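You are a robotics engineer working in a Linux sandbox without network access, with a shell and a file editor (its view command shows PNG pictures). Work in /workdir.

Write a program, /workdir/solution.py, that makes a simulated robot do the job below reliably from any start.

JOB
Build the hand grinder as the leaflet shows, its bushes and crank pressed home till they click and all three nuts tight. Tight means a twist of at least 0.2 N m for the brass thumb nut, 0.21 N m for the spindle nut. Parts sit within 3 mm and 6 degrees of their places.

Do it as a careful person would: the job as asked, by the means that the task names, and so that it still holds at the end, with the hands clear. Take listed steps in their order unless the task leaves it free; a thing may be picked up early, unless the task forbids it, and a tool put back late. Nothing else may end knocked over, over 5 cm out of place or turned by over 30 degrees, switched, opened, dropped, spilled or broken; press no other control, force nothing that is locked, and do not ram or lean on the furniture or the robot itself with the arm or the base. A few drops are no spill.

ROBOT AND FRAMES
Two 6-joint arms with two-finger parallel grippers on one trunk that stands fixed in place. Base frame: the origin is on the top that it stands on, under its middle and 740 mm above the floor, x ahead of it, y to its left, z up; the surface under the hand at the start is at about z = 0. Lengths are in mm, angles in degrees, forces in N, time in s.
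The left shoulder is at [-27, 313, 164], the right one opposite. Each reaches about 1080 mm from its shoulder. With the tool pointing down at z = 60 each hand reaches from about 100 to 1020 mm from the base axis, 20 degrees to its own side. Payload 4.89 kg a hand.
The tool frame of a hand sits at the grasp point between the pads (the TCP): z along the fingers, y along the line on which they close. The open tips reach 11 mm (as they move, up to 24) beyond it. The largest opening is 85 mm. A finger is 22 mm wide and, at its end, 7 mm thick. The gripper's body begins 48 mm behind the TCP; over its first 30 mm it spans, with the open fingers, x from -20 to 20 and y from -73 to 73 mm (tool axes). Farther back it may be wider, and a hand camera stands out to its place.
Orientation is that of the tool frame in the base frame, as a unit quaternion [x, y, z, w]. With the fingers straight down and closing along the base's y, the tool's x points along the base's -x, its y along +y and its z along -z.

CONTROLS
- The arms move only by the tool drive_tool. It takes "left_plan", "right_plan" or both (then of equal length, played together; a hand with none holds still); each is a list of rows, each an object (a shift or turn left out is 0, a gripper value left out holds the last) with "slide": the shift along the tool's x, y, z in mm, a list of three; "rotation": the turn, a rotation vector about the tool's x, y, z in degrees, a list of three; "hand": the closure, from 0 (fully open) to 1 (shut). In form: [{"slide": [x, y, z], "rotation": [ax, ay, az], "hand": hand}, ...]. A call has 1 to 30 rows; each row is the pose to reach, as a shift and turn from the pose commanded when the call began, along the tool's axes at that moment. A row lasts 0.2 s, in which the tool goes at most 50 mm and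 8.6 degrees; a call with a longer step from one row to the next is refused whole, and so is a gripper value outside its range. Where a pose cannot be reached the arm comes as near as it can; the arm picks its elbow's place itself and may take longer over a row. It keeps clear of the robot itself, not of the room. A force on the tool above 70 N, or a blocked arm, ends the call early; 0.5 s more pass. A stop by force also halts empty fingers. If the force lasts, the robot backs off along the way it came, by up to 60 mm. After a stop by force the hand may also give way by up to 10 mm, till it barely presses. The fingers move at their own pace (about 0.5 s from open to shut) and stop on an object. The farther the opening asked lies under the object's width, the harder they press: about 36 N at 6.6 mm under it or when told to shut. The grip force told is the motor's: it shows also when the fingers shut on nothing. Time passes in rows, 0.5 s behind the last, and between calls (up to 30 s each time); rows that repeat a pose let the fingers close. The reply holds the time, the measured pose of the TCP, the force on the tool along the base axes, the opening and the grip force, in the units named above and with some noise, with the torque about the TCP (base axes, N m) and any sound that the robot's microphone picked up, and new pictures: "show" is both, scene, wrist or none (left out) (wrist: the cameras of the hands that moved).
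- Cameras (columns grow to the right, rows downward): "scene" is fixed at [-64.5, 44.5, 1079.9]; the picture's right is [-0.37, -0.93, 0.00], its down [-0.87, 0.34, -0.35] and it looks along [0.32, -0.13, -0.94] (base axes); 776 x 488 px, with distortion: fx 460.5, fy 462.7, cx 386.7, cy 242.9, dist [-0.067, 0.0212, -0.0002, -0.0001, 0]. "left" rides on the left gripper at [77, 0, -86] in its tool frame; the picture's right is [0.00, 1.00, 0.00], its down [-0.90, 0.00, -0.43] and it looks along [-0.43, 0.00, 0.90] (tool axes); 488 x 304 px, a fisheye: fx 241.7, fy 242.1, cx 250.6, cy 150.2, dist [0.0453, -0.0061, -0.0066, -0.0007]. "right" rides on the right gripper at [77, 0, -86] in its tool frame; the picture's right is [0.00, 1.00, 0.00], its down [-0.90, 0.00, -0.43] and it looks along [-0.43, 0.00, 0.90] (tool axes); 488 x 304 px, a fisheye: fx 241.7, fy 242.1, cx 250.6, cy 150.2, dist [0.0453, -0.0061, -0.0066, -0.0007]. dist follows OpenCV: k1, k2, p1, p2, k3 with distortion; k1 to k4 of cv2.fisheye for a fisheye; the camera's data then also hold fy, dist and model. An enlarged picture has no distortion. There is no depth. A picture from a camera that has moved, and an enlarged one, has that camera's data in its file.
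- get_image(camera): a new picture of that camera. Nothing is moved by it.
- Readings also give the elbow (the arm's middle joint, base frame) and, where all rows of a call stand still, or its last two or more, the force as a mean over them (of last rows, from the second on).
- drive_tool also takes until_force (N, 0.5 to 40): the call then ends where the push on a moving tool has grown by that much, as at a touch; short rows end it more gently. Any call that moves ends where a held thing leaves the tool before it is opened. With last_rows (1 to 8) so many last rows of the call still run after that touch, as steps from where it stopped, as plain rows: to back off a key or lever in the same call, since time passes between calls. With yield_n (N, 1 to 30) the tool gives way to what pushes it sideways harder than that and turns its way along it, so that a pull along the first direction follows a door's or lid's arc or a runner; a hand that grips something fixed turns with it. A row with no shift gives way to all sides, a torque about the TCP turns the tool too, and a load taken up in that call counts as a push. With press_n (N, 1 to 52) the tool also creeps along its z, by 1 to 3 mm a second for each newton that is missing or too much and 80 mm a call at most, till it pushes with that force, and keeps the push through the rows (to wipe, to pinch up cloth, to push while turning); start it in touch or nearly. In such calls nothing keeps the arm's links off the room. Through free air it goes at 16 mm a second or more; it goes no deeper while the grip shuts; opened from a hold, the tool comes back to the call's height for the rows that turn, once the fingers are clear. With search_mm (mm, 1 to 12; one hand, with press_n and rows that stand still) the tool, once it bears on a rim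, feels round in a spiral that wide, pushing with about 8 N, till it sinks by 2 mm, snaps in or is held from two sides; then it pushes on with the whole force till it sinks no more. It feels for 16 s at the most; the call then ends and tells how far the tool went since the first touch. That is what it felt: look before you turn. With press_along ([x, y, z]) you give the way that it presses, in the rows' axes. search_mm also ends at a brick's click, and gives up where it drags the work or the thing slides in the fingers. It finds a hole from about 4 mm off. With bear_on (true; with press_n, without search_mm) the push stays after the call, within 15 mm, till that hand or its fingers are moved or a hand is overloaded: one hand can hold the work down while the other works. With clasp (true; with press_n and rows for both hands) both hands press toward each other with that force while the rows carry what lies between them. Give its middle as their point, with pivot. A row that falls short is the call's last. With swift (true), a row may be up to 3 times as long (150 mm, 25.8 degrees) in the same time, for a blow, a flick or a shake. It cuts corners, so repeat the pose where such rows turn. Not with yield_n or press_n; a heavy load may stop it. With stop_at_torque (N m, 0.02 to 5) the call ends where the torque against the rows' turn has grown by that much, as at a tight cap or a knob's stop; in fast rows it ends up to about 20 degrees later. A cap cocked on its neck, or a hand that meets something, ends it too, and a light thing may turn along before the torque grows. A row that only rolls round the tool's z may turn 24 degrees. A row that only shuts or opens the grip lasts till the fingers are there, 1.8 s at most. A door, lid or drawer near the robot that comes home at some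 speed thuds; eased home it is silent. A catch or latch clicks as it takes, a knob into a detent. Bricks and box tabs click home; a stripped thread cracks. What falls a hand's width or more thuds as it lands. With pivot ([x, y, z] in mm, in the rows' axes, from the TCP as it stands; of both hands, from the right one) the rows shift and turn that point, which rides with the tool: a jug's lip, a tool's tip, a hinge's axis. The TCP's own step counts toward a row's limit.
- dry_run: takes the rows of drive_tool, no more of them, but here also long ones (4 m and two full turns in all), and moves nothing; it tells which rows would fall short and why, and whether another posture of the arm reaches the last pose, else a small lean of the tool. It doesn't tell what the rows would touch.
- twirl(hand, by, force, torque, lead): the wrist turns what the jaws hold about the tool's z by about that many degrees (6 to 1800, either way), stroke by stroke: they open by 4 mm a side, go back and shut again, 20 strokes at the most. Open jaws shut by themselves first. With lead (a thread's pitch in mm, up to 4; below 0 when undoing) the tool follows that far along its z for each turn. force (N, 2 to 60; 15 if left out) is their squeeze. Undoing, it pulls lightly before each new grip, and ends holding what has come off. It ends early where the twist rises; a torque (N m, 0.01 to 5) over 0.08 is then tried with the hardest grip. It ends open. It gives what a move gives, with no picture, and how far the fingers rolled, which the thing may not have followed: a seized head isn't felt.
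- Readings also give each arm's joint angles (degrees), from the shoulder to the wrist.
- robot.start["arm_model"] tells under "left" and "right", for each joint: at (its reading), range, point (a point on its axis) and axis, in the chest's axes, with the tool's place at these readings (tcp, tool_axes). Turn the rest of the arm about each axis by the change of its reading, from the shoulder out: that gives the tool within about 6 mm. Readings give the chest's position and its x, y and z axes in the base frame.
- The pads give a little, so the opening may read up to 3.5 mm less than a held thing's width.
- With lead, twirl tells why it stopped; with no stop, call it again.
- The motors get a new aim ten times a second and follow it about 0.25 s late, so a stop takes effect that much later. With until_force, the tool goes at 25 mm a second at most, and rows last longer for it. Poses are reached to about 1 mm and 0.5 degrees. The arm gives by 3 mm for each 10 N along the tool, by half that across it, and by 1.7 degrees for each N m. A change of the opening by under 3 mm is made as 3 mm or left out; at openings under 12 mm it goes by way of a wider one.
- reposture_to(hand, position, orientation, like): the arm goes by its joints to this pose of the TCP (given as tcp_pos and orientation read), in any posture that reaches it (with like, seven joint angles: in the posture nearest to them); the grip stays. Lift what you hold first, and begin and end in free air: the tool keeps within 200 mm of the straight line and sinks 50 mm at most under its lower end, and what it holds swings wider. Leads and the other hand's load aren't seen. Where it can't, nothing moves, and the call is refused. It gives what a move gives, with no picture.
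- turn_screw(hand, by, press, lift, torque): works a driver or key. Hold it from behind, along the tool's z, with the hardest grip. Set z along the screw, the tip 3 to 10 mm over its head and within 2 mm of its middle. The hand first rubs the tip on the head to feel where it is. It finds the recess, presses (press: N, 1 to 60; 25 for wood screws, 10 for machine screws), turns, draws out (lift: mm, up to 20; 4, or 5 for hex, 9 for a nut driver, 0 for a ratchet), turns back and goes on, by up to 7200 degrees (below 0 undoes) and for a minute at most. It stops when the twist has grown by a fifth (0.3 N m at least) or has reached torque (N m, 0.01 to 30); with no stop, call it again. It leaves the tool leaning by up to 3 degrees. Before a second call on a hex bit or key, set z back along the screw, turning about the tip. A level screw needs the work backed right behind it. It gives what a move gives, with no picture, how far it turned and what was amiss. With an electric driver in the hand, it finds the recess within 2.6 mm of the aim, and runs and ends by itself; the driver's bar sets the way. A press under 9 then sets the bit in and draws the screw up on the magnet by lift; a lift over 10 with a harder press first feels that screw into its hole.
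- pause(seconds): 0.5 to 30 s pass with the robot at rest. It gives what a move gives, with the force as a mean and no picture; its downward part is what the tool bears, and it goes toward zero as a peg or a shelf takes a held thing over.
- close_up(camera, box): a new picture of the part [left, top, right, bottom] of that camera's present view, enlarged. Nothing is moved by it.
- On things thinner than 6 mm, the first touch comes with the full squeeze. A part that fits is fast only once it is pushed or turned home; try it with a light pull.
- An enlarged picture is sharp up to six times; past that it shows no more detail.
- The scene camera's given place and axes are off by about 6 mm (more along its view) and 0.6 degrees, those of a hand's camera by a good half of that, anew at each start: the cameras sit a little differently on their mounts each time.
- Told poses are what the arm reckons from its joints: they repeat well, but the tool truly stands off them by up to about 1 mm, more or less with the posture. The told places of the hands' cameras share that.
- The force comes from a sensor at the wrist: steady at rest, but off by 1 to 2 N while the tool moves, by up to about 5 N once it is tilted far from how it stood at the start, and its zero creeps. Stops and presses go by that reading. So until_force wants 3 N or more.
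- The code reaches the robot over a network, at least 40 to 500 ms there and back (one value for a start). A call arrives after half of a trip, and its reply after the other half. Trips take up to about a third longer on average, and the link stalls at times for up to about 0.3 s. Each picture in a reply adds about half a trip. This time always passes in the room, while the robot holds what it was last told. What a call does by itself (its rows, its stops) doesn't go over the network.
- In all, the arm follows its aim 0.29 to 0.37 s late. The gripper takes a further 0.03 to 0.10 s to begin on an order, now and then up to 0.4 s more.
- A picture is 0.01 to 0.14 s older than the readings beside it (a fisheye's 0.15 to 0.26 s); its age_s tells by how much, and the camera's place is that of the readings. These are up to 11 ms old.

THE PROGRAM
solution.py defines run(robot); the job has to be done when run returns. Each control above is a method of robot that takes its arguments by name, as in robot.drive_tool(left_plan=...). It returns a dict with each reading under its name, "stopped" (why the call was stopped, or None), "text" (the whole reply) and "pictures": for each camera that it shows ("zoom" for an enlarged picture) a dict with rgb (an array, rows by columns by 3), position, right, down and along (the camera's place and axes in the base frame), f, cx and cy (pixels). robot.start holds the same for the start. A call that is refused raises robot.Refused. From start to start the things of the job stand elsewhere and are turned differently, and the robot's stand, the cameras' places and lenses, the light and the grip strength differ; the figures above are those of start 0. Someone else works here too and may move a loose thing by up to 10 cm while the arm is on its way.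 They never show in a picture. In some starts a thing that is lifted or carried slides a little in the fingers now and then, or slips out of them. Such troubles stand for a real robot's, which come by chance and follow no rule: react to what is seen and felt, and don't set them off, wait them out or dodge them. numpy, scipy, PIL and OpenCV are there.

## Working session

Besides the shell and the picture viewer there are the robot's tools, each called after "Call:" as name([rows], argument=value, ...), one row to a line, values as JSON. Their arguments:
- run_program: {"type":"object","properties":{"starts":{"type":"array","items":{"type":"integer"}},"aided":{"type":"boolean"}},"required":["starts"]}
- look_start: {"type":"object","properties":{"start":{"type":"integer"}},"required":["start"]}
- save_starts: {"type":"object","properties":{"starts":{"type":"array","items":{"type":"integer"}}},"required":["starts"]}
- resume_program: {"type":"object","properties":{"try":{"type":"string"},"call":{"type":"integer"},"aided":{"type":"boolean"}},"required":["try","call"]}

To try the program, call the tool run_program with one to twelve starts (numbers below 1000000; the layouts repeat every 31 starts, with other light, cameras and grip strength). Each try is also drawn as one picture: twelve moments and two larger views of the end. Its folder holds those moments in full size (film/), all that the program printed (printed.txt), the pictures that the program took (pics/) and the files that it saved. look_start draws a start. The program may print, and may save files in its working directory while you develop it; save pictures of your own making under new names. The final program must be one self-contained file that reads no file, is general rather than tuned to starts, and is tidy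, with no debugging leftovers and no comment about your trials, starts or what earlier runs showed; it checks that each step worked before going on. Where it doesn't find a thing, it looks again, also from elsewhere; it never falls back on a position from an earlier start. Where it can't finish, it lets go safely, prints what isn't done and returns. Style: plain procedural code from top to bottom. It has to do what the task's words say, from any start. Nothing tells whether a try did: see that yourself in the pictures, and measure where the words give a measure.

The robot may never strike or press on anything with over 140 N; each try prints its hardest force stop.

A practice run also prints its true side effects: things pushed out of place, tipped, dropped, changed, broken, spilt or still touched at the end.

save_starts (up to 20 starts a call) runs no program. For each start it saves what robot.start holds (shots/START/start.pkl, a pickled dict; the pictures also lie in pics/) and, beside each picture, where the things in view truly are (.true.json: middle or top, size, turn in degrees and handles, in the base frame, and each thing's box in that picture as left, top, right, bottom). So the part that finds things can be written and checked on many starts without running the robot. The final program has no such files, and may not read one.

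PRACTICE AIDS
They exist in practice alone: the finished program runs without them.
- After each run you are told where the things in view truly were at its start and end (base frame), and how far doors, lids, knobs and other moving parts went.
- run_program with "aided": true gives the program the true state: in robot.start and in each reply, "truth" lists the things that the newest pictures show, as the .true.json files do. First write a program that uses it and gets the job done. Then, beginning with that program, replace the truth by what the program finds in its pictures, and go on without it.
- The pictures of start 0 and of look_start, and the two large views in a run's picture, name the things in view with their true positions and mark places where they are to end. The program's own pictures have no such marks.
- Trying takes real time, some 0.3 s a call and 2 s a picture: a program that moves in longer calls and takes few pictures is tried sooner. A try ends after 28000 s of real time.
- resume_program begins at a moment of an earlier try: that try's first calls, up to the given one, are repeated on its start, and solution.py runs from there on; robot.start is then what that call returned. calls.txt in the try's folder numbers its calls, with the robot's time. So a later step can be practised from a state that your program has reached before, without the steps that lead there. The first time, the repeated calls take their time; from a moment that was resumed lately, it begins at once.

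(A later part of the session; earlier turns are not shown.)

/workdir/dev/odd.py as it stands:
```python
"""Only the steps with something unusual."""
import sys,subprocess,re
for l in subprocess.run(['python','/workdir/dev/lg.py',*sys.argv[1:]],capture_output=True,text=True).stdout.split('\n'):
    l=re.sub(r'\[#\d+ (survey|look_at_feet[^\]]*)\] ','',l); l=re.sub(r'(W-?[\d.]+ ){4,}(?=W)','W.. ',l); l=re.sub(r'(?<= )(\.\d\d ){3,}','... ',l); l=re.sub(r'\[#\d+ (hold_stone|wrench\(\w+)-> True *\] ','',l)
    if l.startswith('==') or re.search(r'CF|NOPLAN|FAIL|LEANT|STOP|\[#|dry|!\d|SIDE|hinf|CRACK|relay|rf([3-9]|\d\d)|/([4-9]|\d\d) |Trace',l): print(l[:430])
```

```bash
cd /workdir; cat src/20_arm.py src/40_move.py
```

```text
# ------------------------------------------------------------------ the hand and the arm

CAMERA_MOUNT = np.array([[0, -0.9026, -0.4305, 77], [1, 0, 0, 0], [0, -0.4305, 0.9026, -86], [0, 0, 0, 1.0]])
WRIST_SHAPE = [rod(38.5, -200, -98, "grey"), bar(13, 18, -124, -82, "grey", -43),
               bar(19, 15, -118, -83, "grey", 81), bar(15, 8, -128, -104, "grey", 52)]


def tip_reach(gap):
    """How far the finger tips stand beyond the tool point at this opening."""
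    return np.sqrt(57.5 ** 2 - (gap / 2 - 5.7) ** 2) - 33.0


def hand_shape(gap):
    """The palm, fingers and links of a hand, in the tool frame."""
    tip, inner = tip_reach(gap), gap / 2
    shape = [bar(19, 20, -62, -48, "grey"), bar(19, 42, -100, -62, "grey")]
    for side in (-1, 1):
        shape += [bar(11, 3.5, tip - 37.5, tip, "grey", y=side * (inner + 3.5)),
                  bar(8, 3, tip - 40, tip - 6, "grey", y=side * (inner + 9.5)),
                  bar(14, 9.5, tip - 44, tip - 37.5, "grey", y=side * (inner + 10.5))]
        for k in range(5):
            inside = inner + 1 + (6 - inner) * k / 4.5
            outside = inner + 33 + (38 - inner) * min(k / 3.5, 1) * (inner < 38)
            low, high = np.array([k + 1, k]) / 5 * (-50 - tip) + tip - 44
            shape.append(bar(15.5 if k == 0 else 19.5, (outside - inside) / 2, low, high, "grey",
                             y=side * (outside + inside) / 2))
    return shape


SIDE = {"left": 1, "right": -1}
OTHER = {"left": "right", "right": "left"}
SHOULDER, UPPER_ARM, FOREARM, WRIST_ASIDE, WRIST_AHEAD, TOOL_LENGTH = 164.0, 425.0, 392.0, 134.0, 100.0, 242.0
HOUSING, HOUSING_ASIDE = 90.0, 140.0  # a ball round the shoulder's housing, which swings low over the bench
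BULKY = np.repeat([0, 58, 0], [31, 7, 6])  # the radii with which the links at the forearm's end keep off things


def foot(hand):
    return np.array([60.0, 420.0 * SIDE[hand], 0.0])


def pointing_down(position, yaw, pitch=0.0):
    """A tool pose whose camera looks toward yaw; a pitch of 25.5 makes it look straight down."""
    return frame(position, (0, 0, yaw)) @ frame(turn=(0, 180 + pitch, 0))


def arm_axes(hand, swing):
    c, s = np.cos(np.radians(swing)), np.sin(np.radians(swing))
    return np.array([c, s, 0.0]), SIDE[hand] * np.array([s, -c, 0.0])


def posture(hand, tool):
    """The arm's swing, its wrist's reach and height, and the wrist's nod, lean and roll."""
    along = tool[:3, 2]
    wrist = tool[:3, 3] - TOOL_LENGTH * along - foot(hand)
    reach = np.sqrt(max(wrist[0] ** 2 + wrist[1] ** 2 - WRIST_ASIDE ** 2, 1.0))
    swing = wrap(heading(wrist) + SIDE[hand] * heading((reach, WRIST_ASIDE)))
    ahead, aside = arm_axes(hand, swing)
    nod = np.arctan2(-along @ ahead, -along[2])
    back = np.sin(nod) * UP - np.cos(nod) * ahead
    roll = heading((tool[:3, 0] @ back, -SIDE[hand] * np.cross(back, tool[:3, 0]) @ along))
    return np.array([swing, reach, wrist[2], np.degrees(nod), np.degrees(np.arcsin(along @ aside)), roll])


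def tool_of(hand, stance):
    """The tool pose of a posture."""
    ahead, aside = arm_axes(hand, stance[0])
    nod, lean, roll = np.radians(stance[3:])
    back = np.sin(nod) * UP - np.cos(nod) * ahead
    along = -np.cos(lean) * (np.sin(nod) * ahead + np.cos(nod) * UP) + np.sin(lean) * aside
    across = np.cos(roll) * back - SIDE[hand] * np.sin(roll) * np.cross(along, back)
    tool = np.eye(4)
    tool[:3, :3] = np.c_[across, np.cross(along, across), along]
    tool[:3, 3] = foot(hand) + stance[1] * ahead + WRIST_ASIDE * aside + stance[2] * UP + TOOL_LENGTH * along
    return tool


def joints(stance):
    """The angles of shoulder, elbow and first wrist joint in a posture, and the arm's stretch."""
    nod = np.radians(stance[3])
    out, up = stance[1] - WRIST_AHEAD * np.cos(nod), stance[2] - SHOULDER + WRIST_AHEAD * np.sin(nod)
    bend = np.arccos(np.clip((out ** 2 + up ** 2 - UPPER_ARM ** 2 - FOREARM ** 2) / (2 * UPPER_ARM * FOREARM), -1, 1))
    lift = np.arctan2(out, up) - np.arctan2(FOREARM * np.sin(bend), UPPER_ARM + FOREARM * np.cos(bend))
    return np.degrees(lift), np.degrees(bend), np.degrees(lift + bend - nod), np.hypot(out, up)


def links(hand, stance):
    """The arm as a chain of balls: rows of x, y, z, radius."""
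    ahead, aside = arm_axes(hand, stance[0])
    lift, bend = np.radians(joints(stance)[:2])
    shoulder = foot(hand) + SHOULDER * UP
    elbow = shoulder + UPPER_ARM * (np.sin(lift) * ahead + np.cos(lift) * UP)
    fore = elbow + FOREARM * (np.sin(lift + bend) * ahead + np.cos(lift + bend) * UP)
    tool = tool_of(hand, stance)
    wrist = tool[:3, 3] - TOOL_LENGTH * tool[:3, 2]
    pieces = [(foot(hand), shoulder, 62, 4), (shoulder, shoulder + 165 * aside, 60, 6),
              (shoulder + 138 * aside, elbow + 138 * aside, 56, 9), (elbow + 165 * aside, elbow, 60, 4),
              (elbow, fore, 44, 10), (fore - 20 * aside, fore + WRIST_ASIDE * aside, 42, 5),
              (fore + WRIST_ASIDE * aside, wrist, 42, 3), (wrist - 25 * tool[:3, 2], wrist + 60 * tool[:3, 2], 42, 3)]
    return np.vstack([np.c_[np.linspace(a, b, count), np.full(count, radius)] for a, b, radius, count in pieces])


# ------------------------------------------------------------------ keeping clear
# A thing is a dict with a name, a shape and a pose. A load is a thing and its pose in the tool frame.

ARMS = {}
THINGS = []
MAST = {"name": "mast", "pose": np.eye(4),
        "shape": [rod(46, 0, 60, "grey", -5), bar(100, 28, 60, 120, "grey", -50), bar(70, 34, 120, 900, "grey", -85)]}
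FEET = {"name": "feet", "pose": np.eye(4), "shape": [rod(76, 0, 110, "grey", *foot(hand)[:2]) for hand in SIDE]}
AMPLE = 30.0


class Trouble(Exception):
    """A step can't be done."""


class Slipped(Exception):
    """A part has left the fingers."""


@lru_cache(maxsize=None)
def hand_skin(gap):
    return np.vstack([skin(hand_shape(gap)[2:], 5), skin(hand_shape(gap)[:2] + WRIST_SHAPE, 11)])


@lru_cache(maxsize=None)
def part_skin(name):
    return skin(SHAPES[name], 5)


def bulk(thing):
    """The middle and the radius of a ball round a thing."""
    if "ball" not in thing:
        low = np.min([np.r_[p["at"] - p["half"], p["low"]] for p in thing["shape"]], axis=0)
        high = np.max([np.r_[p["at"] + p["half"], p["high"]] for p in thing["shape"]], axis=0)
        thing["ball"] = (low + high) / 2, size(high - low) / 2
    return apply(thing["pose"], thing["ball"][0]), thing["ball"][1]


def room_at(points, radii, things):
    """The least distance between balls and things, up to AMPLE."""
    least, radii = AMPLE, np.broadcast_to(radii, len(points))
    low, high = points.min(0) - radii.max() - AMPLE, points.max(0) + radii.max() + AMPLE
    for thing in things:
        middle, radius = bulk(thing)
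        if size(np.clip(middle, low, high) - middle) < radius:
            near = ((points - middle) ** 2).sum(1) < (radius + radii + least) ** 2
            if near.any():
                local = apply(inverse(thing["pose"]), points[near])
                least = min(least, (distance(thing["shape"], local) - radii[near]).min())
    return least


def named(name):
    return [thing for thing in THINGS if thing["name"] == name]


def standing(*but):
    """The things that no hand holds, without these."""
    left_out = list(but) + [arm["load"][0] for arm in ARMS.values() if arm["load"]]
    return [thing for thing in THINGS if not any(thing is other for other in left_out)]


def hand_points(tool, gap, load=None):
    points = hand_skin(round(gap))
    return apply(tool, np.vstack([points, apply(load[1], part_skin(load[0]["name"]))]) if load else points)


def lowest(tool, gap, load=None):
    return hand_points(tool, gap, load)[:, 2].min()


def arm_balls(hand, tool):
    """An arm with its hand as balls."""
    round_hand = np.c_[apply(tool, [(0, 0, -10), (0, 0, -90), (60, 0, -100), (0, 0, -150)]), [60, 75, 45, 45]]
    return np.vstack([links(hand, posture(hand, tool)), round_hand])


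def swings_freely(hand, swing):
    """Whether the shoulder's housing passes all things as the arm swings there, or at least comes no nearer."""
    angles = np.radians(np.linspace(posture(hand, ARMS[hand]["aim"])[0], swing, 40) - 90 * SIDE[hand])
    middles = foot(hand) + at_height(HOUSING_ASIDE * np.c_[np.cos(angles), np.sin(angles)], SHOULDER)
    least = room_at(middles, HOUSING, standing())
    return least > 0 or least > room_at(middles[:1], HOUSING, standing()) - 1


def arm_room(hand, tool, other=None):
    """How far an arm keeps from its limits, itself, the other arm and the things; below 0 it can't go there."""
    stance = posture(hand, tool)
    lift, bend, tip, stretch = joints(stance)
    spare = min(160 - abs(stance[0]), 90 + lift, 105 - lift, 157.5 - bend, tip + 60, 265 - tip,
                65 - abs(stance[4]), 168 - abs(stance[5]))
    least = min(stance[1] - 110, 2 * (808 - stretch), 3 * spare)
    if least < 0:
        return least
    if not swings_freely(hand, stance[0]):
        return -np.inf
    balls, points = links(hand, stance), apply(tool, hand_skin(60)[::12])
    mine = np.vstack([balls, np.c_[points, np.zeros(len(points))]])
    others = arm_balls(OTHER[hand], ARMS[OTHER[hand]]["aim"] if other is None else other)
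    return min(least, (cdist(points, balls[:23, :3]) - balls[:23, 3]).min() - 12,
               (cdist(mine[:, :3], others[:, :3]) - others[:, 3] - mine[:, 3:]).min() - 20,
               room_at(mine[4:, :3], mine[4:, 3], [MAST, *named("wall")]), (balls[10:, 2] - balls[10:, 3]).min() - 15,
               room_at(balls[4:, :3], np.maximum(balls[:, 3], BULKY)[4:], standing()) - 3)


# ------------------------------------------------------------------ moving
# An arm's "aim" is the pose last commanded and its "tool" the pose last measured.


def take_readings(reply):
    for hand, arm in ARMS.items():
        if hand + "_tcp_pos" in reply:
            turn = Rotation.from_quat(reply[hand + "_orientation"]).as_rotvec(degrees=True)
            arm.update(tool=frame(reply[hand + "_tcp_pos"], turn), gap=reply[hand + "_finger_gap"],
                       grip=reply[hand + "_grip_force"], twist=reply[hand + "_ft_torque"][2])
            if arm["load"]:
                arm["load"][0]["pose"] = arm["tool"] @ arm["load"][1]
    return reply


def rows_to(hand, poses):
    """The rows that lead through these poses; their turns run on past half a circle."""
    rows, last = [], np.zeros(3)
    for step in inverse(ARMS[hand]["aim"]) @ np.array(poses):
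        turn = turn_of(step)
        last = min((turn, turn * (1 - 360 / max(size(turn), 1e-6))), key=lambda either: size(either - last))
        rows.append({"slide": step[:3, 3].tolist(), "rotation": last.tolist()})
    return rows


def drive(robot, hand, rows, **options):
    """Plays rows and keeps track of the aim, which is drawn toward the measured pose."""
    arm = ARMS[hand]
    reply = take_readings(robot.drive_tool(**{hand + "_plan": rows}, **options))
    slide = rows[-1].get("slide", (0, 0, 0))
    aim = arm["aim"] @ frame(slide, rows[-1].get("rotation", (0, 0, 0)))
    shift, turn = arm["tool"][:3, 3] - aim[:3, 3], turn_of(arm["tool"] @ inverse(aim))
    trust = 0.2 if size(slide[:2]) > 10 else 0.0
    arm["aim"] = frame(turn=turn * np.where(np.abs(turn) > 0.6, 1, trust)) @ aim
    arm["aim"][:3, 3] = aim[:3, 3] + shift * np.where(np.abs(shift) > 1.1, 1, trust)
    if arm["load"] and arm["gap"] < 3:
        raise Slipped
    return reply


def apart(a, b):
    """The distance and the angle between two poses."""
    cosine = (np.trace(a[:3, :3].T @ b[:3, :3]) - 1) / 2
    return size(b[:3, 3] - a[:3, 3]), float(np.degrees(np.arccos(np.clip(cosine, -1, 1))))


def line(start, goal, step=40.0):
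    """Poses on the straight way to a goal."""
    far, angle = apart(start, goal)
    count = max(1, int(np.ceil(max(far / step, angle / 7.5))))
    move = inverse(start) @ goal
    return [start @ frame(move[:3, 3] * k / count, turn_of(move) * k / count) for k in range(1, count + 1)]


def sweep(hand, start, goal, step):
    """Poses on the way that changes the arm's posture evenly."""
    first, last = posture(hand, start), posture(hand, goal)
    shares = np.linspace(0, 1, 13)
    poses = [tool_of(hand, first + (last - first) * share) for share in shares]
    rows = np.cumsum([0] + [max(np.divide(apart(a, b), (step, 7.3))) + 1e-6 for a, b in zip(poses, poses[1:])])
    shares = np.interp(np.linspace(0, rows[-1], int(rows[-1]) + 2)[1:], rows, shares)
    return [tool_of(hand, first + (last - first) * share) for share in shares]


def route(hand, start, goal, gap, load=None):
    """A clear way to the goal, or None. A load is kept low, an empty hand above all that the bench may hold."""
    things, step = standing(*named("wall"), *(load or ())[:1]) + [MAST, FEET], 26 if load else 44
    limit = min(arm_room(hand, start), max(arm_room(hand, goal), -10), 0) - 1
    sagging = load and (load[0], inverse(start) @ raised(start, -8) @ load[1])

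    def clear(tool, margin, *loads):
        return (all(room_at(hand_points(tool, gap, held), 0, things) >= margin for held in loads)
                and arm_room(hand, tool) >= limit)

    def lifted(poses):
        lows = np.array([lowest(tool, gap, load) for tool in poses])
        gone = np.cumsum([0] + [size(b[:2, 3] - a[:2, 3]) for a, b in zip(poses, poses[1:])])
        ramp = np.minimum(lows[0] + 0.8 * gone, lows[-1] + 0.8 * (gone[-1] - gone))
        heights = np.full(len(lows), 22.0) if load else np.maximum(lows, np.minimum(ramp, 135))
        heights[[0, -1]] = lows[[0, -1]]
        for k, tool in enumerate(poses):
            while not clear(raised(tool, heights[k] - lows[k]), 8, load, *[sagging] * bool(load)):
                heights[k] += 8 + heights[k] / 12
                if heights[k] > 520:
                    return None
        heights = maximum_filter1d(heights, 3)
        poses = [raised(tool, rise) for tool, rise in zip(poses, heights - lows)]
        for end, above in ((start, poses[0]), (goal, poses[-1])):
            margin = min(room_at(hand_points(end, gap), 0, things), 8) - 1.5
            if not all(clear(tool, margin, None) for tool in line(end, above, 12)):
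                return None
        if min(arm_room(hand, tool) for tool in poses) >= limit:
            return (heights + 30).sum(), [start] + poses + [goal]

    ends, aside, ways = (posture(hand, start), posture(hand, goal)), np.cross(UP, goal[:3, 3] - start[:3, 3]), []
    halfway = tool_of(hand, sum(ends) / 2)
    bent = [[frame(bend * aside / max(size(aside), 200)) @ halfway] for bend in (0, 80, -80, 170, -170)]
    drawn_in = [[tool_of(hand, np.array([end[0], reach, 610, *end[3:5] * bool(load), end[5]])) for end in ends]
                for reach in (420, 280)]
    for stops in bent + drawn_in:
        if ways and (not load or size(aside) < 120 or len(stops) > 1):
            break
        legs = zip([start] + stops, stops + [goal])
        way = lifted([start] + [tool for a, b in legs for tool in sweep(hand, a, b, step)])
        ways += [way] * bool(way)
    if not ways:
        return None
    poses = min(ways, key=lambda way: way[0])[1]
    legs = [(a, b) for a, b in zip(poses, poses[1:]) if sum(apart(a, b)) > 0.01]
    return [tool for a, b in legs for tool in line(a, b, step + 3)] or [goal]


def reachable(robot, hand, poses):
    """Asks the robot whether the arm can follow these poses."""
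    poses = poses[::-1][::1 + len(poses) // 30][::-1]
    try:
        return "fall short" not in robot.dry_run(**{hand + "_plan": rows_to(hand, poses)})["text"]
    except robot.Refused:
        return True


def follow(robot, hand, poses, **options):
    """Moves through the poses and comes to rest; gives the reason if the robot stopped short."""
    while poses:
        rows = rows_to(hand, poses[:22])
        poses = poses[22:]
        stopped = drive(robot, hand, rows + rows[-1:] * (not poses), **options)["stopped"]
        if stopped or poses and apart(ARMS[hand]["aim"], poses[0])[0] > 49.5:
            return stopped or "fell short"
    return None


def go_straight(robot, hand, goal, step=40.0, **options):
    return follow(robot, hand, line(ARMS[hand]["aim"], goal, step), **options)


def make_headroom(robot, hand):
    """Shifts a hand a little if its arm has no room to rise from where it is."""
    arm = ARMS[hand]

    def headroom(shift):
        way = line(arm["aim"], frame(shift) @ arm["aim"], 10)
        free = all(room_at(hand_points(tool, arm["gap"], arm["load"]), 0, standing()) > 3 for tool in way)
        return min(arm_room(hand, tool) for tool in (way[-1], raised(way[-1], 40))) if free else -np.inf

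    if arm_room(hand, raised(arm["aim"], 40)) < 0:
        shift = max(40 * BALL[BALL[:, 2] >= 0], key=headroom)
        if headroom(shift) > arm_room(hand, raised(arm["aim"], 40)) + 5:
            go_straight(robot, hand, frame(shift) @ arm["aim"], 15)


def travel(robot, hand, goal):
    """Goes to the goal by a clear way; tells whether the tool got there."""
    arm = ARMS[hand]
    make_headroom(robot, hand)
    poses = route(hand, arm["aim"], goal, arm["gap"], arm["load"])
    if poses is None or not reachable(robot, hand, poses) or follow(robot, hand, poses):
        return False
    if 1.2 < max(apart(arm["tool"], goal)) < 25:
        go_straight(robot, hand, goal)
    return max(apart(arm["tool"], goal)) < 3


def set_gap(robot, hand, gap, rows=2):
    return drive(robot, hand, [{"hand": float(np.clip(1 - gap / 85.4, 0, 1))}] * rows)


def parking(hand, spots):
    """Resting poses for an arm while the other works at these spots, the best first."""
    columns = np.vstack([np.linspace((*spot[:2], 100), (*spot[:2], 450), 5) for spot in spots])
    columns = np.vstack([columns, (columns + foot(OTHER[hand])) / 2 + (0, 0, 350)])
    stances = [posture(OTHER[hand], pointing_down((*spot[:2], 80), 0)) for spot in spots]
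    needed = np.vstack([columns] + [links(OTHER[hand], stance)[10:, :3] for stance in stances])
    tools = [tool_of(hand, np.array([SIDE[hand] * swing, reach, 610, 0, 0, 0]))
             for swing, reach in ((-35, 280), (-10, 280), (15, 280), (45, 360), (80, 420), (115, 420))]
    if lowest(ARMS[hand]["aim"], 85) > 150:
        tools.append(ARMS[hand]["aim"])

    def worth(tool):
        balls = arm_balls(hand, tool)[8:]
        return min((cdist(needed, balls[:, :3]) - balls[:, 3]).min(), 190) - effort(hand, tool) / 2

    return sorted((tool for tool in tools if arm_room(hand, tool) > 0), key=worth, reverse=True) or [ARMS[hand]["aim"]]


def make_way(robot, hand, spots):
    """Gets the other arm out of the way of this hand's work at these spots."""
    other = OTHER[hand]
    for tool in parking(other, spots):
        if max(apart(tool, ARMS[other]["aim"])) < 5 or travel(robot, other, tool):
            return


# ------------------------------------------------------------------ looking


def body(hand, tool, other):
    """The robot as the balls that may block a hand's view."""
    mast = [(-5, 0, 20, 50)] + [(-60, 0, z, 70) for z in range(80, 700, 70)]
    return np.vstack([links(hand, posture(hand, tool))[:-6], arm_balls(OTHER[hand], other), mast])


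def look(robot, hand, spot=None, radius=0.0):
    """An enlarged picture of a ball round a spot, or of all before the fingers."""
    arm = ARMS[hand]
    lens, pose = arm["lens"], arm["tool"] @ arm["mount"]
    middle, half = np.array([lens["cx"], 152.0]), 152.0
    if spot is not None:
        ray = apply(inverse(pose), spot)
        off_axis = np.arctan2(size(ray[:2]), ray[2])
        middle = (lens["cx"], lens["cy"]) + lens["f"] * off_axis * ray[:2] / max(size(ray[:2]), 1e-6)
        half = np.clip(lens["f"] * np.arctan2(radius, size(ray)), 41, 152)
    middle = np.clip(middle, half, np.array(lens["rgb"].shape[1::-1]) - half)
    box = [int(round(edge)) for edge in (*(middle - half), *(middle + half))]
    picture = robot.close_up(camera=hand, box=box)["pictures"]["zoom"]
    return {"rgb": picture["rgb"], "smooth": cv2.GaussianBlur(picture["rgb"].astype(np.float32), (0, 0), 0.8),
            "pose": pose, "f": picture["f"], "centre": np.array([picture["cx"], picture["cy"]]), "faint": 0.035,
            "hand": hand, "tool": arm["tool"], "blockers": [(hand_shape(arm["gap"]), arm["tool"])],
            "balls": body(hand, arm["tool"], ARMS[OTHER[hand]]["tool"]), "slack": arm["slack"]}


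def viewpoint(spot, far, yaw, slant, above=0.0):
    """The tool pose whose camera sees a spot from so far, slanted from the vertical, so many degrees above its axis."""
    tool = pointing_down((0, 0, 0), yaw, 25.5 + above - slant)
    camera = tool @ CAMERA_MOUNT
    ray = camera[:3, :3] @ (0, -np.sin(np.radians(above)), np.cos(np.radians(above)))
    return frame(np.asarray(spot) - far * ray - camera[:3, 3]) @ tool


def effort(hand, tool):
    """About how many rows it takes the arm to get to a pose."""
    change = posture(hand, tool) - posture(hand, ARMS[hand]["aim"])
    return size(change / (5, 45, 45, 8, 8, 8))


def go_to_one(robot, hand, tools):
    """Goes to the first of these poses that has room and can be reached."""
    arm = ARMS[hand]
    clear = (tool for tool in tools if arm_room(hand, tool) > 8 and lowest(tool, arm["gap"], arm["load"]) > 15
             and room_at(hand_points(tool, arm["gap"], arm["load"]), 0, standing()) > 12)
    return any(travel(robot, hand, tool) for tool in islice(clear, 6))


def wake(robot):
    """Starts afresh from what the robot tells at the start."""
    THINGS.clear()
    for hand in SIDE:
        ARMS[hand] = {"mount": CAMERA_MOUNT, "lens": robot.start["pictures"][hand], "load": None, "slack": 4.0,
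                      "woods": []}
    take_readings(robot.start)
    for arm in ARMS.values():
        arm["aim"] = arm["tool"]
```

```bash
cd /workdir; python dev/odd.py 052_start55 052_start26 052_start56 | cut -c1-430
```

```text
== 052_start55
!1 dry dry !1 dry !1 !1 .81 [#103 shift_bed() -> True bed(277.7,268.9,0.0 t0.0 y-108)s0.89] ... CT.59 Lc49p12 Lc49p12(relay) dry [#120 can_carry(pinion(188.5,495.2,0.1 t0.0 y-0)s0.59 plan[left c49 w8 b64 pitch12 tool(195.2,500.2,89.3 t168.0 y37)] TAKEFAIL#120 ... CT.60 Lc71p12 Lc71p12(relay) dry [#135 can_carry(pinion(188.8,495.2,0.1 t0.0 y-0)s0.60 plan[left c71 w8 b64 pitch12 tool(199.2,498.3,89.3 t168.0 y17)] TAKEFAIL#135 ..
#407 722s pillar : .83 CT.69 Rc42 .89 .74 rf16/0 .79 SIDE rf16/0 s73.5 w w w w .75 NOSIDE rf12/10 s85.0 w s2.5 w w w w .79 NOSIDE !4 rf4/1 s-0.7 ... h0.05 
#479 872s pillar : ... CF1.33/t82.9 <pillar 434.0,-94.2,8.5 #485> [#485 restock([451, -98, 52] 130)] [#494 restock([274, 280, 0] 900 [pillar])] ... CF.66/t88.3 <pillar 636.7,691.3,7.8 #595> ... CF.64 <tool rest 661.7,665.4,22.0 #595> [#595 restock([665, 698, 9] 130)] [#601 restock([274, 280, 0] 900 [pillar])] ... CF.69/t92.9 <pillar 637.3,601.7,8.7 #699> [#699 mount RAISED Trouble no pillar is found] 
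== 052_start26
.77 CT.80 Lc63p25 Lc63p25(relay) .77 [#113 set_down(left 64 [48])] rf0/0 s-0.2 [#122 clear_shoulders() -> True  cpu13] STOP#159(['stopped in row 16 (left hand): the force on the tool passed its limit at 70 N (the readi) STOP#161(['stopped in row 5 (left hand): the force on the tool passed its limit at 72 N (the readin) !1 STOP#178(['stopped in row 17 (right hand): the force on the tool passed its limit at 124 N (the rea) !1 ST
#598 1474s thumb nut : .85 CT.79 Rc116p38 ... SIDE rf0/1 s7.4 ... h8.65 ... h7.36 T T T ... h-0.83 ... h-0.81 T T! ... h-1.02 
#882 2405s tool rest : .80 CT.69 Rc42 dry dry [#898 can_carry(tool rest(408.7,-435.7,-0.0 t0.0 y-65)s0.69 plan[right c42 w40 b32 pitch0 tool(408.7,-435.7,94.7 t18] TAKEFAIL#898 .85 CT.75 Rc64 dry dry [#910 can_carry(tool rest(408.6,-436.1,-0.1 t0.0 y115)s0.75 plan[right c64 w40 b32 pitch0 tool(408.6,-436.1,94.6 t18] TAKEFAIL#910 .84 CT.71 Rc120p25 .94 .70 rf1/0 s-0.5 ... h-1.48 
== 052_start56
LEANT#45 LEANT#47 !1 LEANT#51 LEANT#53 !1 ... CT.60/t11.9 Rc70p25 Rc70p25(relay) .64 [#109 set_down(right 40 [48])] rf1/1 s1.3 [#118 clear_shoulders() -> True  cpu30] LEANT#120 LEANT#122 !1 LEANT#131 LEANT#157 !1 LEANT#163 !1 LEANT#165 !1 LEANT#167 !1 LEANT#169 !1 LEANT#171 !1 LEANT#173 !1 !1 STOP#177(['stopped in row 12 (right hand): the force on the tool passed its limit at 70 N (the read) STOP#179(['stopped in row 3 (right 
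#237 420s bush : !3 .85 CT.91 Lc74 .85 .84 rf1/1 s1.9 ... h2.29 snap 
#276 512s bush : .84 CT.85 Lc73 .85 STOP#294(['stopped in row 5 (left hand): the held thing left the tool; the commanded pose is now th) [#294 insert RAISED Slipped] [#294 DROP bush(145.9,79.7,53.7 t0.3 y-7)s0.85 low 54 from bed 93] [#298 restock([146, 80, 65] 130 [bush])] [#308 recover -> None [('bronze bush', [116.0, 123.0, 10.0], 75)]] ... CT.95/t75.4 Lc145p50 ... SIDE rf2/1 s1.0 ... h1.28 snap 
#544 982s bridge : ... CT.82 Rc124p38 .94 .79 NOSIDE rf0/0 s0.1 ... h-0.03 
#574 1037s thumb nut : .87 !1 CT.92 Rc49 .86 .78 rf0/1 s7.3 ... h7.42 ... h7.75 T T T! ... h-0.38 
#760 1675s spindle nut : ... CF0.71/t82.8 <spindle nut 288.8,251.5,25.6 #767> [#767 restock([272, 263, 15] 130)] [#779 restock([194, -1, 0] 900 [spindle nut])] .76 CT.83 Rc58 .72 .78 rf0/0 s6.7 ... h6.71 ... h6.81 T T T ... h-0.37 W.. W0.45 ... h-0.67 
```

```bash
cd /workdir; cat src/60_grasp.py
```

```text
# ------------------------------------------------------------------ planning grips
# A hold is a stretch of a part that the pads may close on, at a place along the part's x. Its floor is
# how low the fingers may come, and its turns are those that the hand may have about it.

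ANY = tuple(range(0, 360, 15))


def hold(floor, low, high, width, cost=0.0, x=0.0, turns=(0,)):
    return {"floor": floor, "low": low, "high": high, "width": width, "cost": cost, "x": x, "turns": turns}


HOLDS = {
    "bush": [hold(14.8, 14.4, 22, 22.6), hold(1.2, 0, 7, 15.2, 30)],
    "pinion": [hold(63, 62, 110, 8), hold(31, 29.5, 49.6, 20, 5)],
    "double gear": [hold(50, 49.6, 66.5, 14), hold(29, 28, 42, 30, 40)],
    "drive gear": [hold(51, 49.6, 77, 14)],
    "pillar": [hold(30, 0, 56, 18), hold(18, 0, 56, 18, 5)],
    "bridge": [hold(1.2, 0, 9.8, 32, turns=(0, 180))],
    "flange": [hold(1.2, 0.5, 7.5, 34)],
    "thumb nut": [hold(4, 3.4, 14, 26.6)],
    "stone": [hold(4, 0.5, 15.6, 56)],
    "tool rest": [hold(72, 75.2, 83.8, 40, turns=(90, 270)), hold(72, 75.2, 83.8, 24, 10, turns=(0, 180)),
                  hold(50, 0, 75, 9, 20, turns=(0, 180)), hold(50, 0, 75, 14, 20, turns=(90, 270))],
    "crank": [hold(6, 0, 20.8, 22, turns=(0, 180)), hold(34, 32, 50, 18, 20, 40, ANY)],
    "spindle nut": [hold(3.5, 3.4, 15, 30.6)],
}
REVERSIBLE = ("pillar", "flange", "stone", "bridge")
PITCHES = (0, 12, 25, 38, 50, 62, 76, 90, 104, 118, 130, 142, 155, 168, 180)


def top_of(name):
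    return max(prism["high"] for prism in SHAPES[name])


def upside_down(name):
    return frame((0, 0, top_of(name)), (180, 0, 0))


def grip_pose(floor, width, pitch, beyond=11.0):
    """The tool's pose on an upright axis, with the finger tips down to the floor and so far beyond the axis."""
    side = np.sign(pitch) * (11 * np.cos(np.radians(pitch)) - beyond)
    return (pointing_down((side, 0, floor + 11 * abs(np.sin(np.radians(pitch)))), 0, pitch)
            @ frame((0, 0, -tip_reach(width))))


def backed(tool, far):
    return tool @ frame((0, 0, -far))


@lru_cache(maxsize=None)
def grips(name, pitch):
    """The ways to hold a part with the tool at this angle to its axis: cost, pose, width and way of approach."""
    found, alone = [], [new_thing(name, np.eye(4))]
    for grip, beyond in product(HOLDS[name], (11,) if pitch % 180 == 0 else (17, 14, 11, 7.5, 5)):
        width, pose = grip["width"], grip_pose(grip["floor"], grip["width"], pitch, beyond)
        if abs(pitch) > 90:
            floor = top_of(name) - grip["high"] + 1.2
            pose = upside_down(name) @ grip_pose(floor, width, np.sign(pitch) * 180 - pitch, beyond)
        axis = np.arange(grip["low"], grip["high"], 0.5)[:, None] * UP
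        on_pad = [apply(inverse(pose), axis + (error, 0, 0)) - (0, 0, tip_reach(width) - 18.5) for error in (-1.5, 1.5)]
        touch = min(np.all(np.abs(points) < (10.5, 1, 18), axis=1).sum() / 2 for points in on_pad)
        for turn in grip["turns"] if touch >= 3 else ():
            tool, back = frame((grip["x"], 0, 0), (0, 0, turn)) @ pose, 0
            room = room_at(hand_points(tool, width + 2), 0, alone)
            while 0.4 < room < 20:
                back += 8
                room = room_at(hand_points(backed(tool, back), width + 12), 0, alone)
            found += [(grip["cost"] + 80 / touch, tool, width, back)] * bool(room >= 20)
    return sorted(found, key=lambda grip: grip[0])


def stance_cost(hand, tool, gap, things, other=None):
    """How bad a pose is for the hand; infinite where it has no room."""
    points = hand_points(tool, gap)
    room = room_at(points, 0, things) if points[:, 2].min() > 0.5 else 0
    free = arm_room(hand, tool, other) if room > 0.3 else -1
    return np.inf if free < 0 else 150 / (room + 2) + 150 / (free + 8) + abs(posture(hand, tool)[5]) / 40


def ranked(hand, tools, gap, things, back, rise, other=None):
    """Costs and numbers of the poses that the hand can come to along its z and from above, the best first."""
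    for cost, k in sorted((stance_cost(hand, tool, gap, things, other), k) for k, tool in enumerate(tools)):
        ways = [backed(tools[k], back / 2), backed(tools[k], back), raised(tools[k], rise / 2), raised(tools[k], rise)]
        if cost < np.inf and all(stance_cost(hand, tool, gap, things, other) < np.inf for tool in ways):
            yield cost, k


def tilt_of(pose):
    return float(np.degrees(np.arccos(np.clip(pose[2, 2], -1, 1))))


def untried(hand, tool, spoilt):
    return not any(hand == used and max(apart(tool, tried)) < 20 for used, tried in spoilt)


def plan_move(part, seats, rise, spoilt, fall=0.0):
    """The best hand and grip, of those not spoilt, to bring a part to one of the seats, or None.

    The part comes to the seat from rise above it, and may be let go with fall still to go.
    """
    name, things, best = part["name"], standing(part), {"cost": np.inf}
    spots = [part["pose"][:3, 3], seats[0][:3, 3]]
    others = {hand: parking(OTHER[hand], spots)[0] for hand in SIDE}
    poses = [part["pose"]]
    if name in REVERSIBLE:
        poses = [pose for pose in (part["pose"], part["pose"] @ upside_down(name)) if pose[2, 2] > -0.2]
    options = []
    for pose, hand, pitch in product(poses, SIDE, sorted({*PITCHES, *np.negative(PITCHES[1:-1])})):
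        leans = np.abs(abs(pitch) - np.array([tilt_of(pose), tilt_of(seats[0])]))
        cost = (leans / 2 + leans ** 2 / 100).sum() + size(spots[0] - foot(hand)) / 60
        cost += 40 * (not is_calibrated(hand)) + 20 * sum(hand == used for used, _ in spoilt)
        if leans.max() < 91 and max(size(spot - foot(hand)) for spot in spots) < 1100:
            options.append((cost, pose, hand, pitch))
    for bound, pose, hand, pitch in sorted(options, key=lambda option: option[0]):
        for cost, grip, width, back in grips(name, pitch):
            if bound + cost + 12 > best["cost"]:
                break
            turns = heading(pose[2, :2]) + np.array(ANY) if name in ROUND else (0,)
            tools = [tool for tool in (pose @ frame(turn=(0, 0, turn)) @ grip for turn in turns)
                     if abs(tool[2, 1]) < 0.2 and tool[2, 2] < 0.1 and untried(hand, tool, spoilt)]
            for taking, k in islice(ranked(hand, tools, width + 12, things, back, 50, others[hand]), 1):
                ends = [raised(seat, fall) @ grip for seat in seats]
                placing = next(ranked(hand, ends, width + 7, things, back, rise, others[hand]), [np.inf])[0]
                cost += bound + taking + placing
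                if cost < best["cost"]:
                    held = inverse(pose) @ tools[k]
                    best = {"cost": cost, "hand": hand, "pose": pose, "grip": held, "width": width, "gap": width + 12,
                            "back": back, "lift": 24 * UP, "rise": rise, "ends": ends,
                            "seats": [seat @ grip @ inverse(held) for seat in seats]}
    return best if best["cost"] < np.inf else None


def free_places(part, rest):
    """Poses for a part that rests this way, on free spots of the bench near the bed and between the arms."""
    middle, things = named("bed")[0]["pose"][:3, 3], standing(part)
    radius = np.hypot(*apply(rest, part_skin(part["name"]))[:, :2].T).max()
    spots = [spot * (1, 1, 0) for spot in bench_points(middle, 420, 30)
             if spot[0] > 120 and min(size(spot - foot(hand)) for hand in SIDE) > 270]

    def cost(spot):
        room = room_at(spot[None] + np.array([[5], [60]]) * UP, radius + 15, things)
        far = size(spot - middle) / 2 + max(size(spot - foot(hand)) for hand in SIDE) / 3
        return np.inf if room < 0 else far - 4 * room

    chosen = []
    for value, spot in sorted(((cost(spot), spot) for spot in spots), key=lambda pair: pair[0]):
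        if value < np.inf and len(chosen) < 4 and all(size(spot - other) > 100 for other in chosen):
            chosen.append(spot)
    return [frame(spot, (0, 0, yaw)) @ rest for spot in chosen for yaw in range(0, 360, 30)]


def pinches(part):
    """All the ways to pinch a part as it lies, from above, as tool poses by their widths."""
    pose, found = part["pose"], {}
    points = apply(pose, skin(part["shape"], 2))
    across = [axis for axis in (*pose[:3, :3].T, np.cross(pose[:3, 2], UP)) if abs(axis[2]) < 0.3 * size(axis)]
    yaws = {round(heading(axis) + side) % 360 for axis in across for side in (-90, 90)}
    yaws = ANY if part["name"] in ROUND and abs(pose[2, 2]) > 0.96 else yaws
    spots = [(*prism["at"], z) for prism in solids(part["shape"])
             for z in np.linspace(prism["low"], prism["high"], 3 + 2 * int((prism["high"] - prism["low"]) / 16))[1:-1]]
    for spot, yaw, pitch, short in product(spots, yaws, (0, 25, -25, 45, -45, 62, -62), (15, 20)):
        tool = pointing_down(apply(pose, spot), yaw, pitch) @ frame((0, 0, -short))
        tool = raised(tool, max(points[:, 2].min() + 1.2 - lowest(tool, 20), 0))
        x, y, z = apply(inverse(tool), points).T
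        inner, outer = (y[(np.abs(x) < 11 + rim) & (np.abs(z - 5) < 18.5 + rim)] for rim in (-2, 1.5))
        if len(inner) and np.abs(outer).max() < min(inner.max(), -inner.min(), 33) + 1.5:
            found.setdefault(round(np.ptp(inner) + 1.5), []).append(tool)
    return found


def plan_drag(part, spoilt):
    """A plan that takes a part wherever the fingers get at it, and puts it down as it lies on a free spot."""
    middle, points, best = bulk(part)[0], apply(part["pose"], part_skin(part["name"])), {"cost": np.inf}
    places = free_places(part, grounded(part["name"], frame(-middle) @ part["pose"]))
    for (width, tools), hand in product(pinches(part).items(), SIDE) if places else ():
        other = parking(OTHER[hand], [middle, places[0][:3, 3]])[0]
        tools = [tool for tool in tools if untried(hand, tool, spoilt)]
        for cost, k in islice(ranked(hand, tools, width + 5, standing(), 50, 0, other), 12):
            grip, lift = inverse(part["pose"]) @ tools[k], -50 * tools[k][:3, 2]
            cost += size(tools[k][:2, 3] - middle[:2]) / 2 + size(middle - foot(hand)) / 60
            cost -= 10 * min(0, *(room_at(points + share * lift, 0, standing(part)) for share in (0.2, 0.4, 0.7)))
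            if cost < best["cost"] and any(ranked(hand, places @ grip, width + 7, standing(part), 50, 30, other)):
                best = {"cost": cost, "hand": hand, "pose": part["pose"], "grip": grip, "width": width,
                        "gap": width + 5, "back": 50, "lift": lift, "rise": 30, "ends": places @ grip, "seats": places}
    return best if best["cost"] < np.inf else None


def plan_relay(part, spoilt):
    """A plan that brings a part to a better place on the bench, and as near to upright as can be."""
    name = part["name"]
    for tilt, spin in RESTS[name]:
        places = tilt < tilt_of(part["pose"]) + 15 and free_places(part, resting(name, tilt, spin))
        plan = places and plan_move(part, places, 30, spoilt, 7 * (0 < tilt < 180))
        if plan:
            return plan
    return plan_drag(part, spoilt)
```

```bash
cd /workdir; sed -n 1,200p runs/052_start26/log.txt | awk -F'[][ ]' '$2<262' | cut -c1-420
```

```text
[0 0s] look_at_feet() 
[5 4s]  watch(76pts 460 2views 3) -> 3views   
[8 8s]  watch(76pts 460 3views 3) -> 4views   
[8 8s] look_at_feet -> 4views crank(391.6,-329.9,-0.0 t0.0 y-85)s0.79 drive gear(318.4,411.0,-0.0 t0.0 y7)s0.73 thumb nut(213.4,-225.8,-0.0 t0.0 y-15)s0.98 thumb nut(168.8,-378.9,0.0 t0.0 y0)s0.88 bush(214.1,178.1,0.0 t0.0 y0)s0.97 double gear(274.8,174.0,0.0 t0.0 y12)s0.96 tool rest(130.4,371.5,4.4 t84.0 y-55)s0.57 pinion(163.0,333.0,-0.0 t0.0 y-5)s0.95 spindle nut(279.0,-269.3,0.0 t0.0 y-10)s0.95 cpu4 
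[8 8s] survey(4views) 
[26 40s]  watch(290pts 460 4views 8) -> 9views   
[26 40s]  find_bed(9views) -> bed(245.9,-27.1,-0.0 t0.0 y-85)s0.78   
[52 94s]  watch(360pts 460 9views 4) -> 14views  cpu3 
[73 126s]  calibrate(right bed(245.9,-27.1,-0.0 t0.0 y-85)s0.78) -> True [1.2 1.9 1. ] [0.14 0.   0.2 ] (246.8,-27.1,-0.0 t0.0 y-85)  
[94 155s]  calibrate(left bed(246.8,-27.1,-0.0 t0.0 y-85)s0.78) -> True [ 2.5  0.4 -1.1] [ 0.2  -0.15  0.39] (246.5,-26.9,-0.0 t0.0 y-85)  
[94 155s]  take_stock(14views [246, -27, 0] 1300) -> [bridge(349.2,2.4,-0.0 t0.0 y-87)s0.74 stone(85.7,-119.8,-0.0 t0.0 y-5)s0.76 crank(387.9,-331.9,22.0 t0.0 y-85)s0.76 drive gear(318.4,412.2,0.0 t0.0 y10)s0.80 thumb nut(590.9,466.9,12.9 t90.0 y-178)s0.66 thumb nut(216.1,-225.3,0.0 t0.0 y0)s0.96 thumb nut(170.3,-377.2,0.0 t0.0 y-2)s0.91 bush(401.4,-42.5,0.0 t0.0 y0)s0.96 bush(212.8,179.9,-0.0 t0.0 y-15)s0.94 bush(54
[94 155s] survey -> None bed(246.5,-26.9,-0.0 t0.0 y-85)s0.78 unknown(0.0,0.0,0.0 t0.0 y0) wall(816.0,0.0,0.0 t0.0 y0) leaflet(524.1,33.5,132.0 t70.0 y3) leaflet(619.9,38.5,132.0 t70.0 y3) rack(356.0,248.0,0.0 t0.0 y89) rack(372.0,-292.0,0.0 t0.0 y94) clutter(-8.0,492.0,0.0 t0.0 y90) clutter(-10.4,-800.8,0.0 t0.0 y18) clutter(209.2,1069.8,0.0 t0.0 y56) clutter(204.0,756.0,0.0 t0.0 y90) clutter(228.0,-832.0,0.0 t0.0 y
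[94 155s]  inspect(pinion(164.1,335.3,0.0 t0.0 y0)s0.81) 
[103 186s]   watch(17pts 218.93) -> 3views   
[103 186s]    measure(3views pinion(164.1,335.3,0.0 t0.0 y0)s0.81 2 [6]) -> 0.77 (164.8,335.8,0.1 t0.0 y-0)  
[103 186s]   confirm(3views pinion(164.1,335.3,0.0 t0.0 y0)s0.81) -> True pinion(164.8,335.8,0.1 t0.0 y-0)s0.80 true[165.0, 335.0, 56.0] tilt0 yaw-9.0 z[0.0, 111.0]  
[103 186s]  inspect -> pinion(164.8,335.8,0.1 t0.0 y-0)s0.80   
[103 186s]   plan_move(pinion(164.8,335.8,0.1 t0.0 y-0)s0.80 [48] 30 [] 0) -> plan[left c63 w8 b64 pitch25 tool(169.0,331.1,89.9 t155.0 y131)]  cpu8 
[103 186s]  plan_relay(pinion(164.8,335.8,0.1 t0.0 y-0)s0.80 []) -> plan[left c63 w8 b64 pitch25 tool(169.0,331.1,89.9 t155.0 y131)]  cpu8 
[109 200s]   measure(1views pinion(164.8,335.8,0.1 t0.0 y-0)s0.80 3 [6]) -> 0.77 (164.9,335.6,0.1 t0.0 y-0)  
[112 209s]  take(pinion(164.8,335.8,0.1 t0.0 y-0)s0.80 plan[left c63 w8 b64 pitch25 tool(169.0,331.1,89.9 t155.0 y131)]) -> True gap 8.0  
[113 210s]  set_down(left 64 [48]) 
[117 215s]   refit_load(left) -> True moved [-0.2  0.2  0.1] turned [-0.1  0.  -0.1] gap 8.0 (126.4,92.5,29.8 t0.0 y-11) true[127.0, 93.0, 85.0] tilt0 yaw-21.0 z[30.0, 141.0]  
[120 221s]    drive_tool left {'until_force': 4} p=[130.3, 87.6, 89.3] F=[-1.4, 1.1, -0.1] T=[-0.04, -0.13, -0.02] gap=8.0 ["stopped in row 6 (left hand): the force on the tool changed by as much as was asked; the commanded pose now lies on the row's line, as far along as the tool got"] 
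[120 221s]   sink(left (129.6,87.5,89.5 t155.0 y120) 4) -> -0.22   
[122 225s]  set_down -> True   
[122 225s] clear_shoulders() -> True  cpu13 
[122 225s] survey() 
[157 276s]  watch(291pts 460 [] 8) -> 9views  cpu3 
[157 276s]  find_bed(9views) -> bed(247.5,-27.4,-0.0 t0.0 y-85)s0.90   
[159 282s]   drive_tool left {} p=[647.8, 413.2, 371.3] F=[0.4, -0.7, 0.9] T=[0.12, 0.08, 0.02] gap=20.0 ['stopped in row 16 (left hand): the force on the tool passed its limit at 70 N (the readings are from after the stop); the commanded pose is now the measured one'] 
[161 284s]   drive_tool left {} p=[661.4, 504.4, 375.6] F=[-1.9, 0.1, 0.7] T=[-0.07, -0.1, -0.03] gap=20.0 ['stopped in row 5 (left hand): the force on the tool passed its limit at 72 N (the readings are from after the stop); the commanded pose is now the measured one']  !1 travels failed, first l(687.7,499.6,371.7 t174.5 y-120)
[178 310s]   drive_tool right {} p=[621.5, -509.5, 342.4] F=[-2.4, -0.4, 3.0] T=[0.08, -0.27, 0.07] gap=85.2 ['stopped in row 17 (right hand): the force on the tool passed its limit at 124 N (the readings are from after the stop); the commanded pose is now the measured one']  !1 travels failed, first l(669.6,517.8,371.7 t174.5 y-150)
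[180 313s]   drive_tool right {} p=[615.0, -543.7, 339.1] F=[-0.8, 0.5, 0.1] T=[-0.04, -0.11, -0.01] gap=85.2 ['stopped in row 9 (right hand): the force on the tool passed its limit at 75 N (the readings are from after the stop); the commanded pose is now the measured one']  !1 travels failed, first r(677.7,-552.0,371.7 t174.5 y120)
[182 315s]   drive_tool right {} p=[621.4, -546.5, 350.2] F=[-0.3, 0.1, -0.2] T=[0.0, 0.02, -0.01] gap=85.2 ['stopped in row 5 (right hand): the force on the tool passed its limit at 79 N (the readings are from after the stop); the commanded pose is now the measured one']  !1 travels failed, first r(659.6,-619.7,371.7 t174.5 y-150)
[184 317s]   drive_tool right {} p=[631.6, -579.8, 367.7] F=[0.1, 0.6, -0.5] T=[-0.09, 0.07, -0.01] gap=85.2 ['stopped in row 6 (right hand): the force on the tool passed its limit at 70 N (the readings are from after the stop); the commanded pose is now the measured one']  !1 travels failed, first r(659.6,-570.1,371.7 t174.5 y150)
[186 320s]   drive_tool right {} p=[651.7, -614.1, 371.5] F=[-1.9, 1.0, 0.0] T=[-0.07, -0.04, -0.07] gap=84.8 ['stopped in row 9 (right hand): the force on the tool passed its limit at 70 N (the readings are from after the stop); the commanded pose is now the measured one']  !1 travels failed, first r(652.9,-594.9,371.7 t174.5 y180)
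[202 343s]  watch(405pts 460 9views 4) -> 17views  cpu4  !1 travels failed, first r(677.7,-637.9,371.7 t174.5 y-120)
[202 343s]  take_stock(17views [248, -27, 0] 1300) -> [bridge(348.1,2.3,-0.0 t0.0 y93)s0.84 stone(84.1,-120.0,0.0 t0.0 y2)s0.83 crank(384.9,-330.7,22.0 t0.0 y-80)s0.71 drive gear(320.1,413.0,0.0 t0.0 y0)s0.69 thumb nut(214.5,-225.0,0.0 t0.0 y10)s0.95 thumb nut(169.1,-377.8,0.0 t0.0 y-10)s0.94 bush(543.1,298.4,-0.0 t0.0 y5)s0.91 bush(399.5,-43.0,0.0 t0.0 y10)s0.92 bush(213.6,179.4,-0.0 t0.0 y5)s0.94 double gear(603.0,
[202 343s] survey -> None bed(247.5,-27.4,-0.0 t0.0 y-85)s0.90 unknown(0.0,0.0,0.0 t0.0 y0) wall(696.0,0.0,0.0 t0.0 y0) leaflet(520.1,29.5,132.0 t70.0 y3) leaflet(615.9,34.5,132.0 t70.0 y3) rack(356.0,248.0,0.0 t0.0 y91) rack(380.0,-268.0,0.0 t0.0 y93) clutter(79.8,-919.9,0.0 t0.0 y67) clutter(204.0,744.0,0.0 t0.0 y90) clutter(224.0,1000.0,0.0 t0.0 y90) clutter(328.0,1024.0,0.0 t0.0 y90) clutter(516.0,984.0,0.0 t0.0 
[202 343s] mount(bush [46 0 15]) 
[202 343s]  inspect(bush(399.5,-43.0,0.0 t0.0 y10)s0.92) 
[209 374s]    measure(2views bush(401.3,-43.0,0.0 t0.0 y0)s0.92 2 [6]) -> 0.86 (400.8,-42.6,0.1 t0.0 y0)  
[209 374s]   confirm(2views bush(399.5,-43.0,0.0 t0.0 y10)s0.92) -> True bush(400.8,-42.6,0.1 t0.0 y0)s0.90 true[401.0, -43.0, 11.0] tilt0 yaw65.0 z[0.0, 22.0]  
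[209 374s]  inspect -> bush(400.8,-42.6,0.1 t0.0 y0)s0.90   
[209 374s]  plan_move(bush(400.8,-42.6,0.1 t0.0 y0)s0.90 [24] 26 []) -> plan[right c75 w22.6 b32 pitch0 tool(400.8,-42.6,39.1 t180.0 y-169)]  cpu7 
[215 386s]   measure(1views bush(400.8,-42.6,0.1 t0.0 y0)s0.90 3 [6]) -> 0.87 (400.4,-42.7,0.1 t0.0 y0)  
[218 394s]  take(bush(400.8,-42.6,0.1 t0.0 y0)s0.90 plan[right c75 w22.6 b32 pitch0 tool(400.8,-42.6,39.1 t180.0 y-169)]) -> True gap 22.8  
[219 395s]  insert(right [46 0 15] 32) 
[222 400s]   measure(1views bed(247.5,-27.4,0.0 t0.0 y-85)s0.90 0 [6]) -> 0.85 (246.8,-26.9,0.1 t0.0 y-85)  
[224 400s]   refit_load(right) -> True moved [-0.6  0.2  0. ] turned [ 0.  -1.2  0. ] gap 22.8 (251.6,-72.6,41.7 t1.2 y35) true[252.0, -73.0, 53.0] tilt0 yaw100.0 z[42.0, 64.0]  
[227 405s]    drive_tool right {'until_force': 8} p=[251.0, -72.2, 56.5] F=[0.7, -0.1, 1.0] T=[0.05, 0.07, 0.0] gap=22.8 ["stopped in row 6 (right hand): the force on the tool changed by as much as was asked; the commanded pose now lies on the row's line, as far along as the tool got"] 
[227 405s]   sink(right (251.3,-72.2,54.6 t179.0 y-134) 8) -> 1.85   
[227 405s]  insert -> (46.0,0.0,15.0 t0.0 y120)   
[230 408s]    measure(1views bed(246.8,-26.9,0.0 t0.0 y-85)s0.90 0 [6]) -> 0.82 (246.5,-27.0,-0.0 t0.0 y-85)  
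[230 408s]    measure(1views bush(250.2,-72.8,16.0 t0.0 y35)s0.90 0 [6]) -> 0.91 (250.3,-73.0,16.5 t0.1 y35)  
[230 408s]    measure(1views bush(250.2,-72.8,19.0 t0.0 y35)s0.90 0 [6]) -> 0.91 (250.2,-73.0,16.8 t0.1 y35)  
[230 408s]    measure(1views bush(250.2,-72.8,26.6 t0.0 y35)s0.90 0 [6]) -> 0.45 (250.2,-73.0,25.0 t0.0 y35)  
[231 408s]   height_over(right bush(250.2,-72.9,17.0 t0.1 y35)s0.90 (46.0,0.0,15.0 t0.0 y120)) -> 1.81 true[250.0, -73.0, 28.0] tilt0 yaw100.0 z[17.0, 39.0]  
[231 408s]  press_home(bush(250.2,-73.0,16.8 t0.1 y35)s0.90 (46.0,0.0,15.0 t0.0 y120)) 
[235 416s]   drive_tool right {'press_n': 35} p=[249.8, -72.9, 62.0] F=[-5.4, -5.9, 32.8] T=[-0.14, 0.24, 0.0] gap=0.0 ['heard: snap'] 
[236 418s]  press_home -> True   
[236 418s] mount -> None  cpu11 
[236 418s] mount(bush [0 0 15]) 
[236 418s]  inspect(bush(213.6,179.4,-0.0 t0.0 y5)s0.94) 
[247 434s]    measure(2views bush(213.6,179.4,0.0 t0.0 y0)s0.94 2 [6]) -> 0.85 (213.2,179.1,-0.0 t0.0 y-0)  
[247 434s]   confirm(2views bush(213.6,179.4,-0.0 t0.0 y5)s0.94) -> True bush(213.2,179.1,-0.0 t0.0 y-0)s0.90 true[213.0, 179.0, 11.0] tilt0 yaw-100.0 z[0.0, 22.0]  
[247 434s]  inspect -> bush(213.2,179.1,-0.0 t0.0 y-0)s0.90   
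[247 434s]  plan_move(bush(213.2,179.1,-0.0 t0.0 y-0)s0.90 [24] 26 []) -> plan[left c74 w22.6 b32 pitch0 tool(213.2,179.1,39.0 t180.0 y171)]  cpu7 
[255 449s]   measure(1views bush(213.2,179.1,-0.0 t0.0 y-0)s0.90 3 [6]) -> 0.89 (212.8,179.3,-0.0 t0.0 y-0)  
[258 456s]  take(bush(213.2,179.1,-0.0 t0.0 y-0)s0.90 plan[left c74 w22.6 b32 pitch0 tool(213.2,179.1,39.0 t180.0 y171)]) -> True gap 22.8  
[259 458s]  insert(left [0 0 15] 32) 
```

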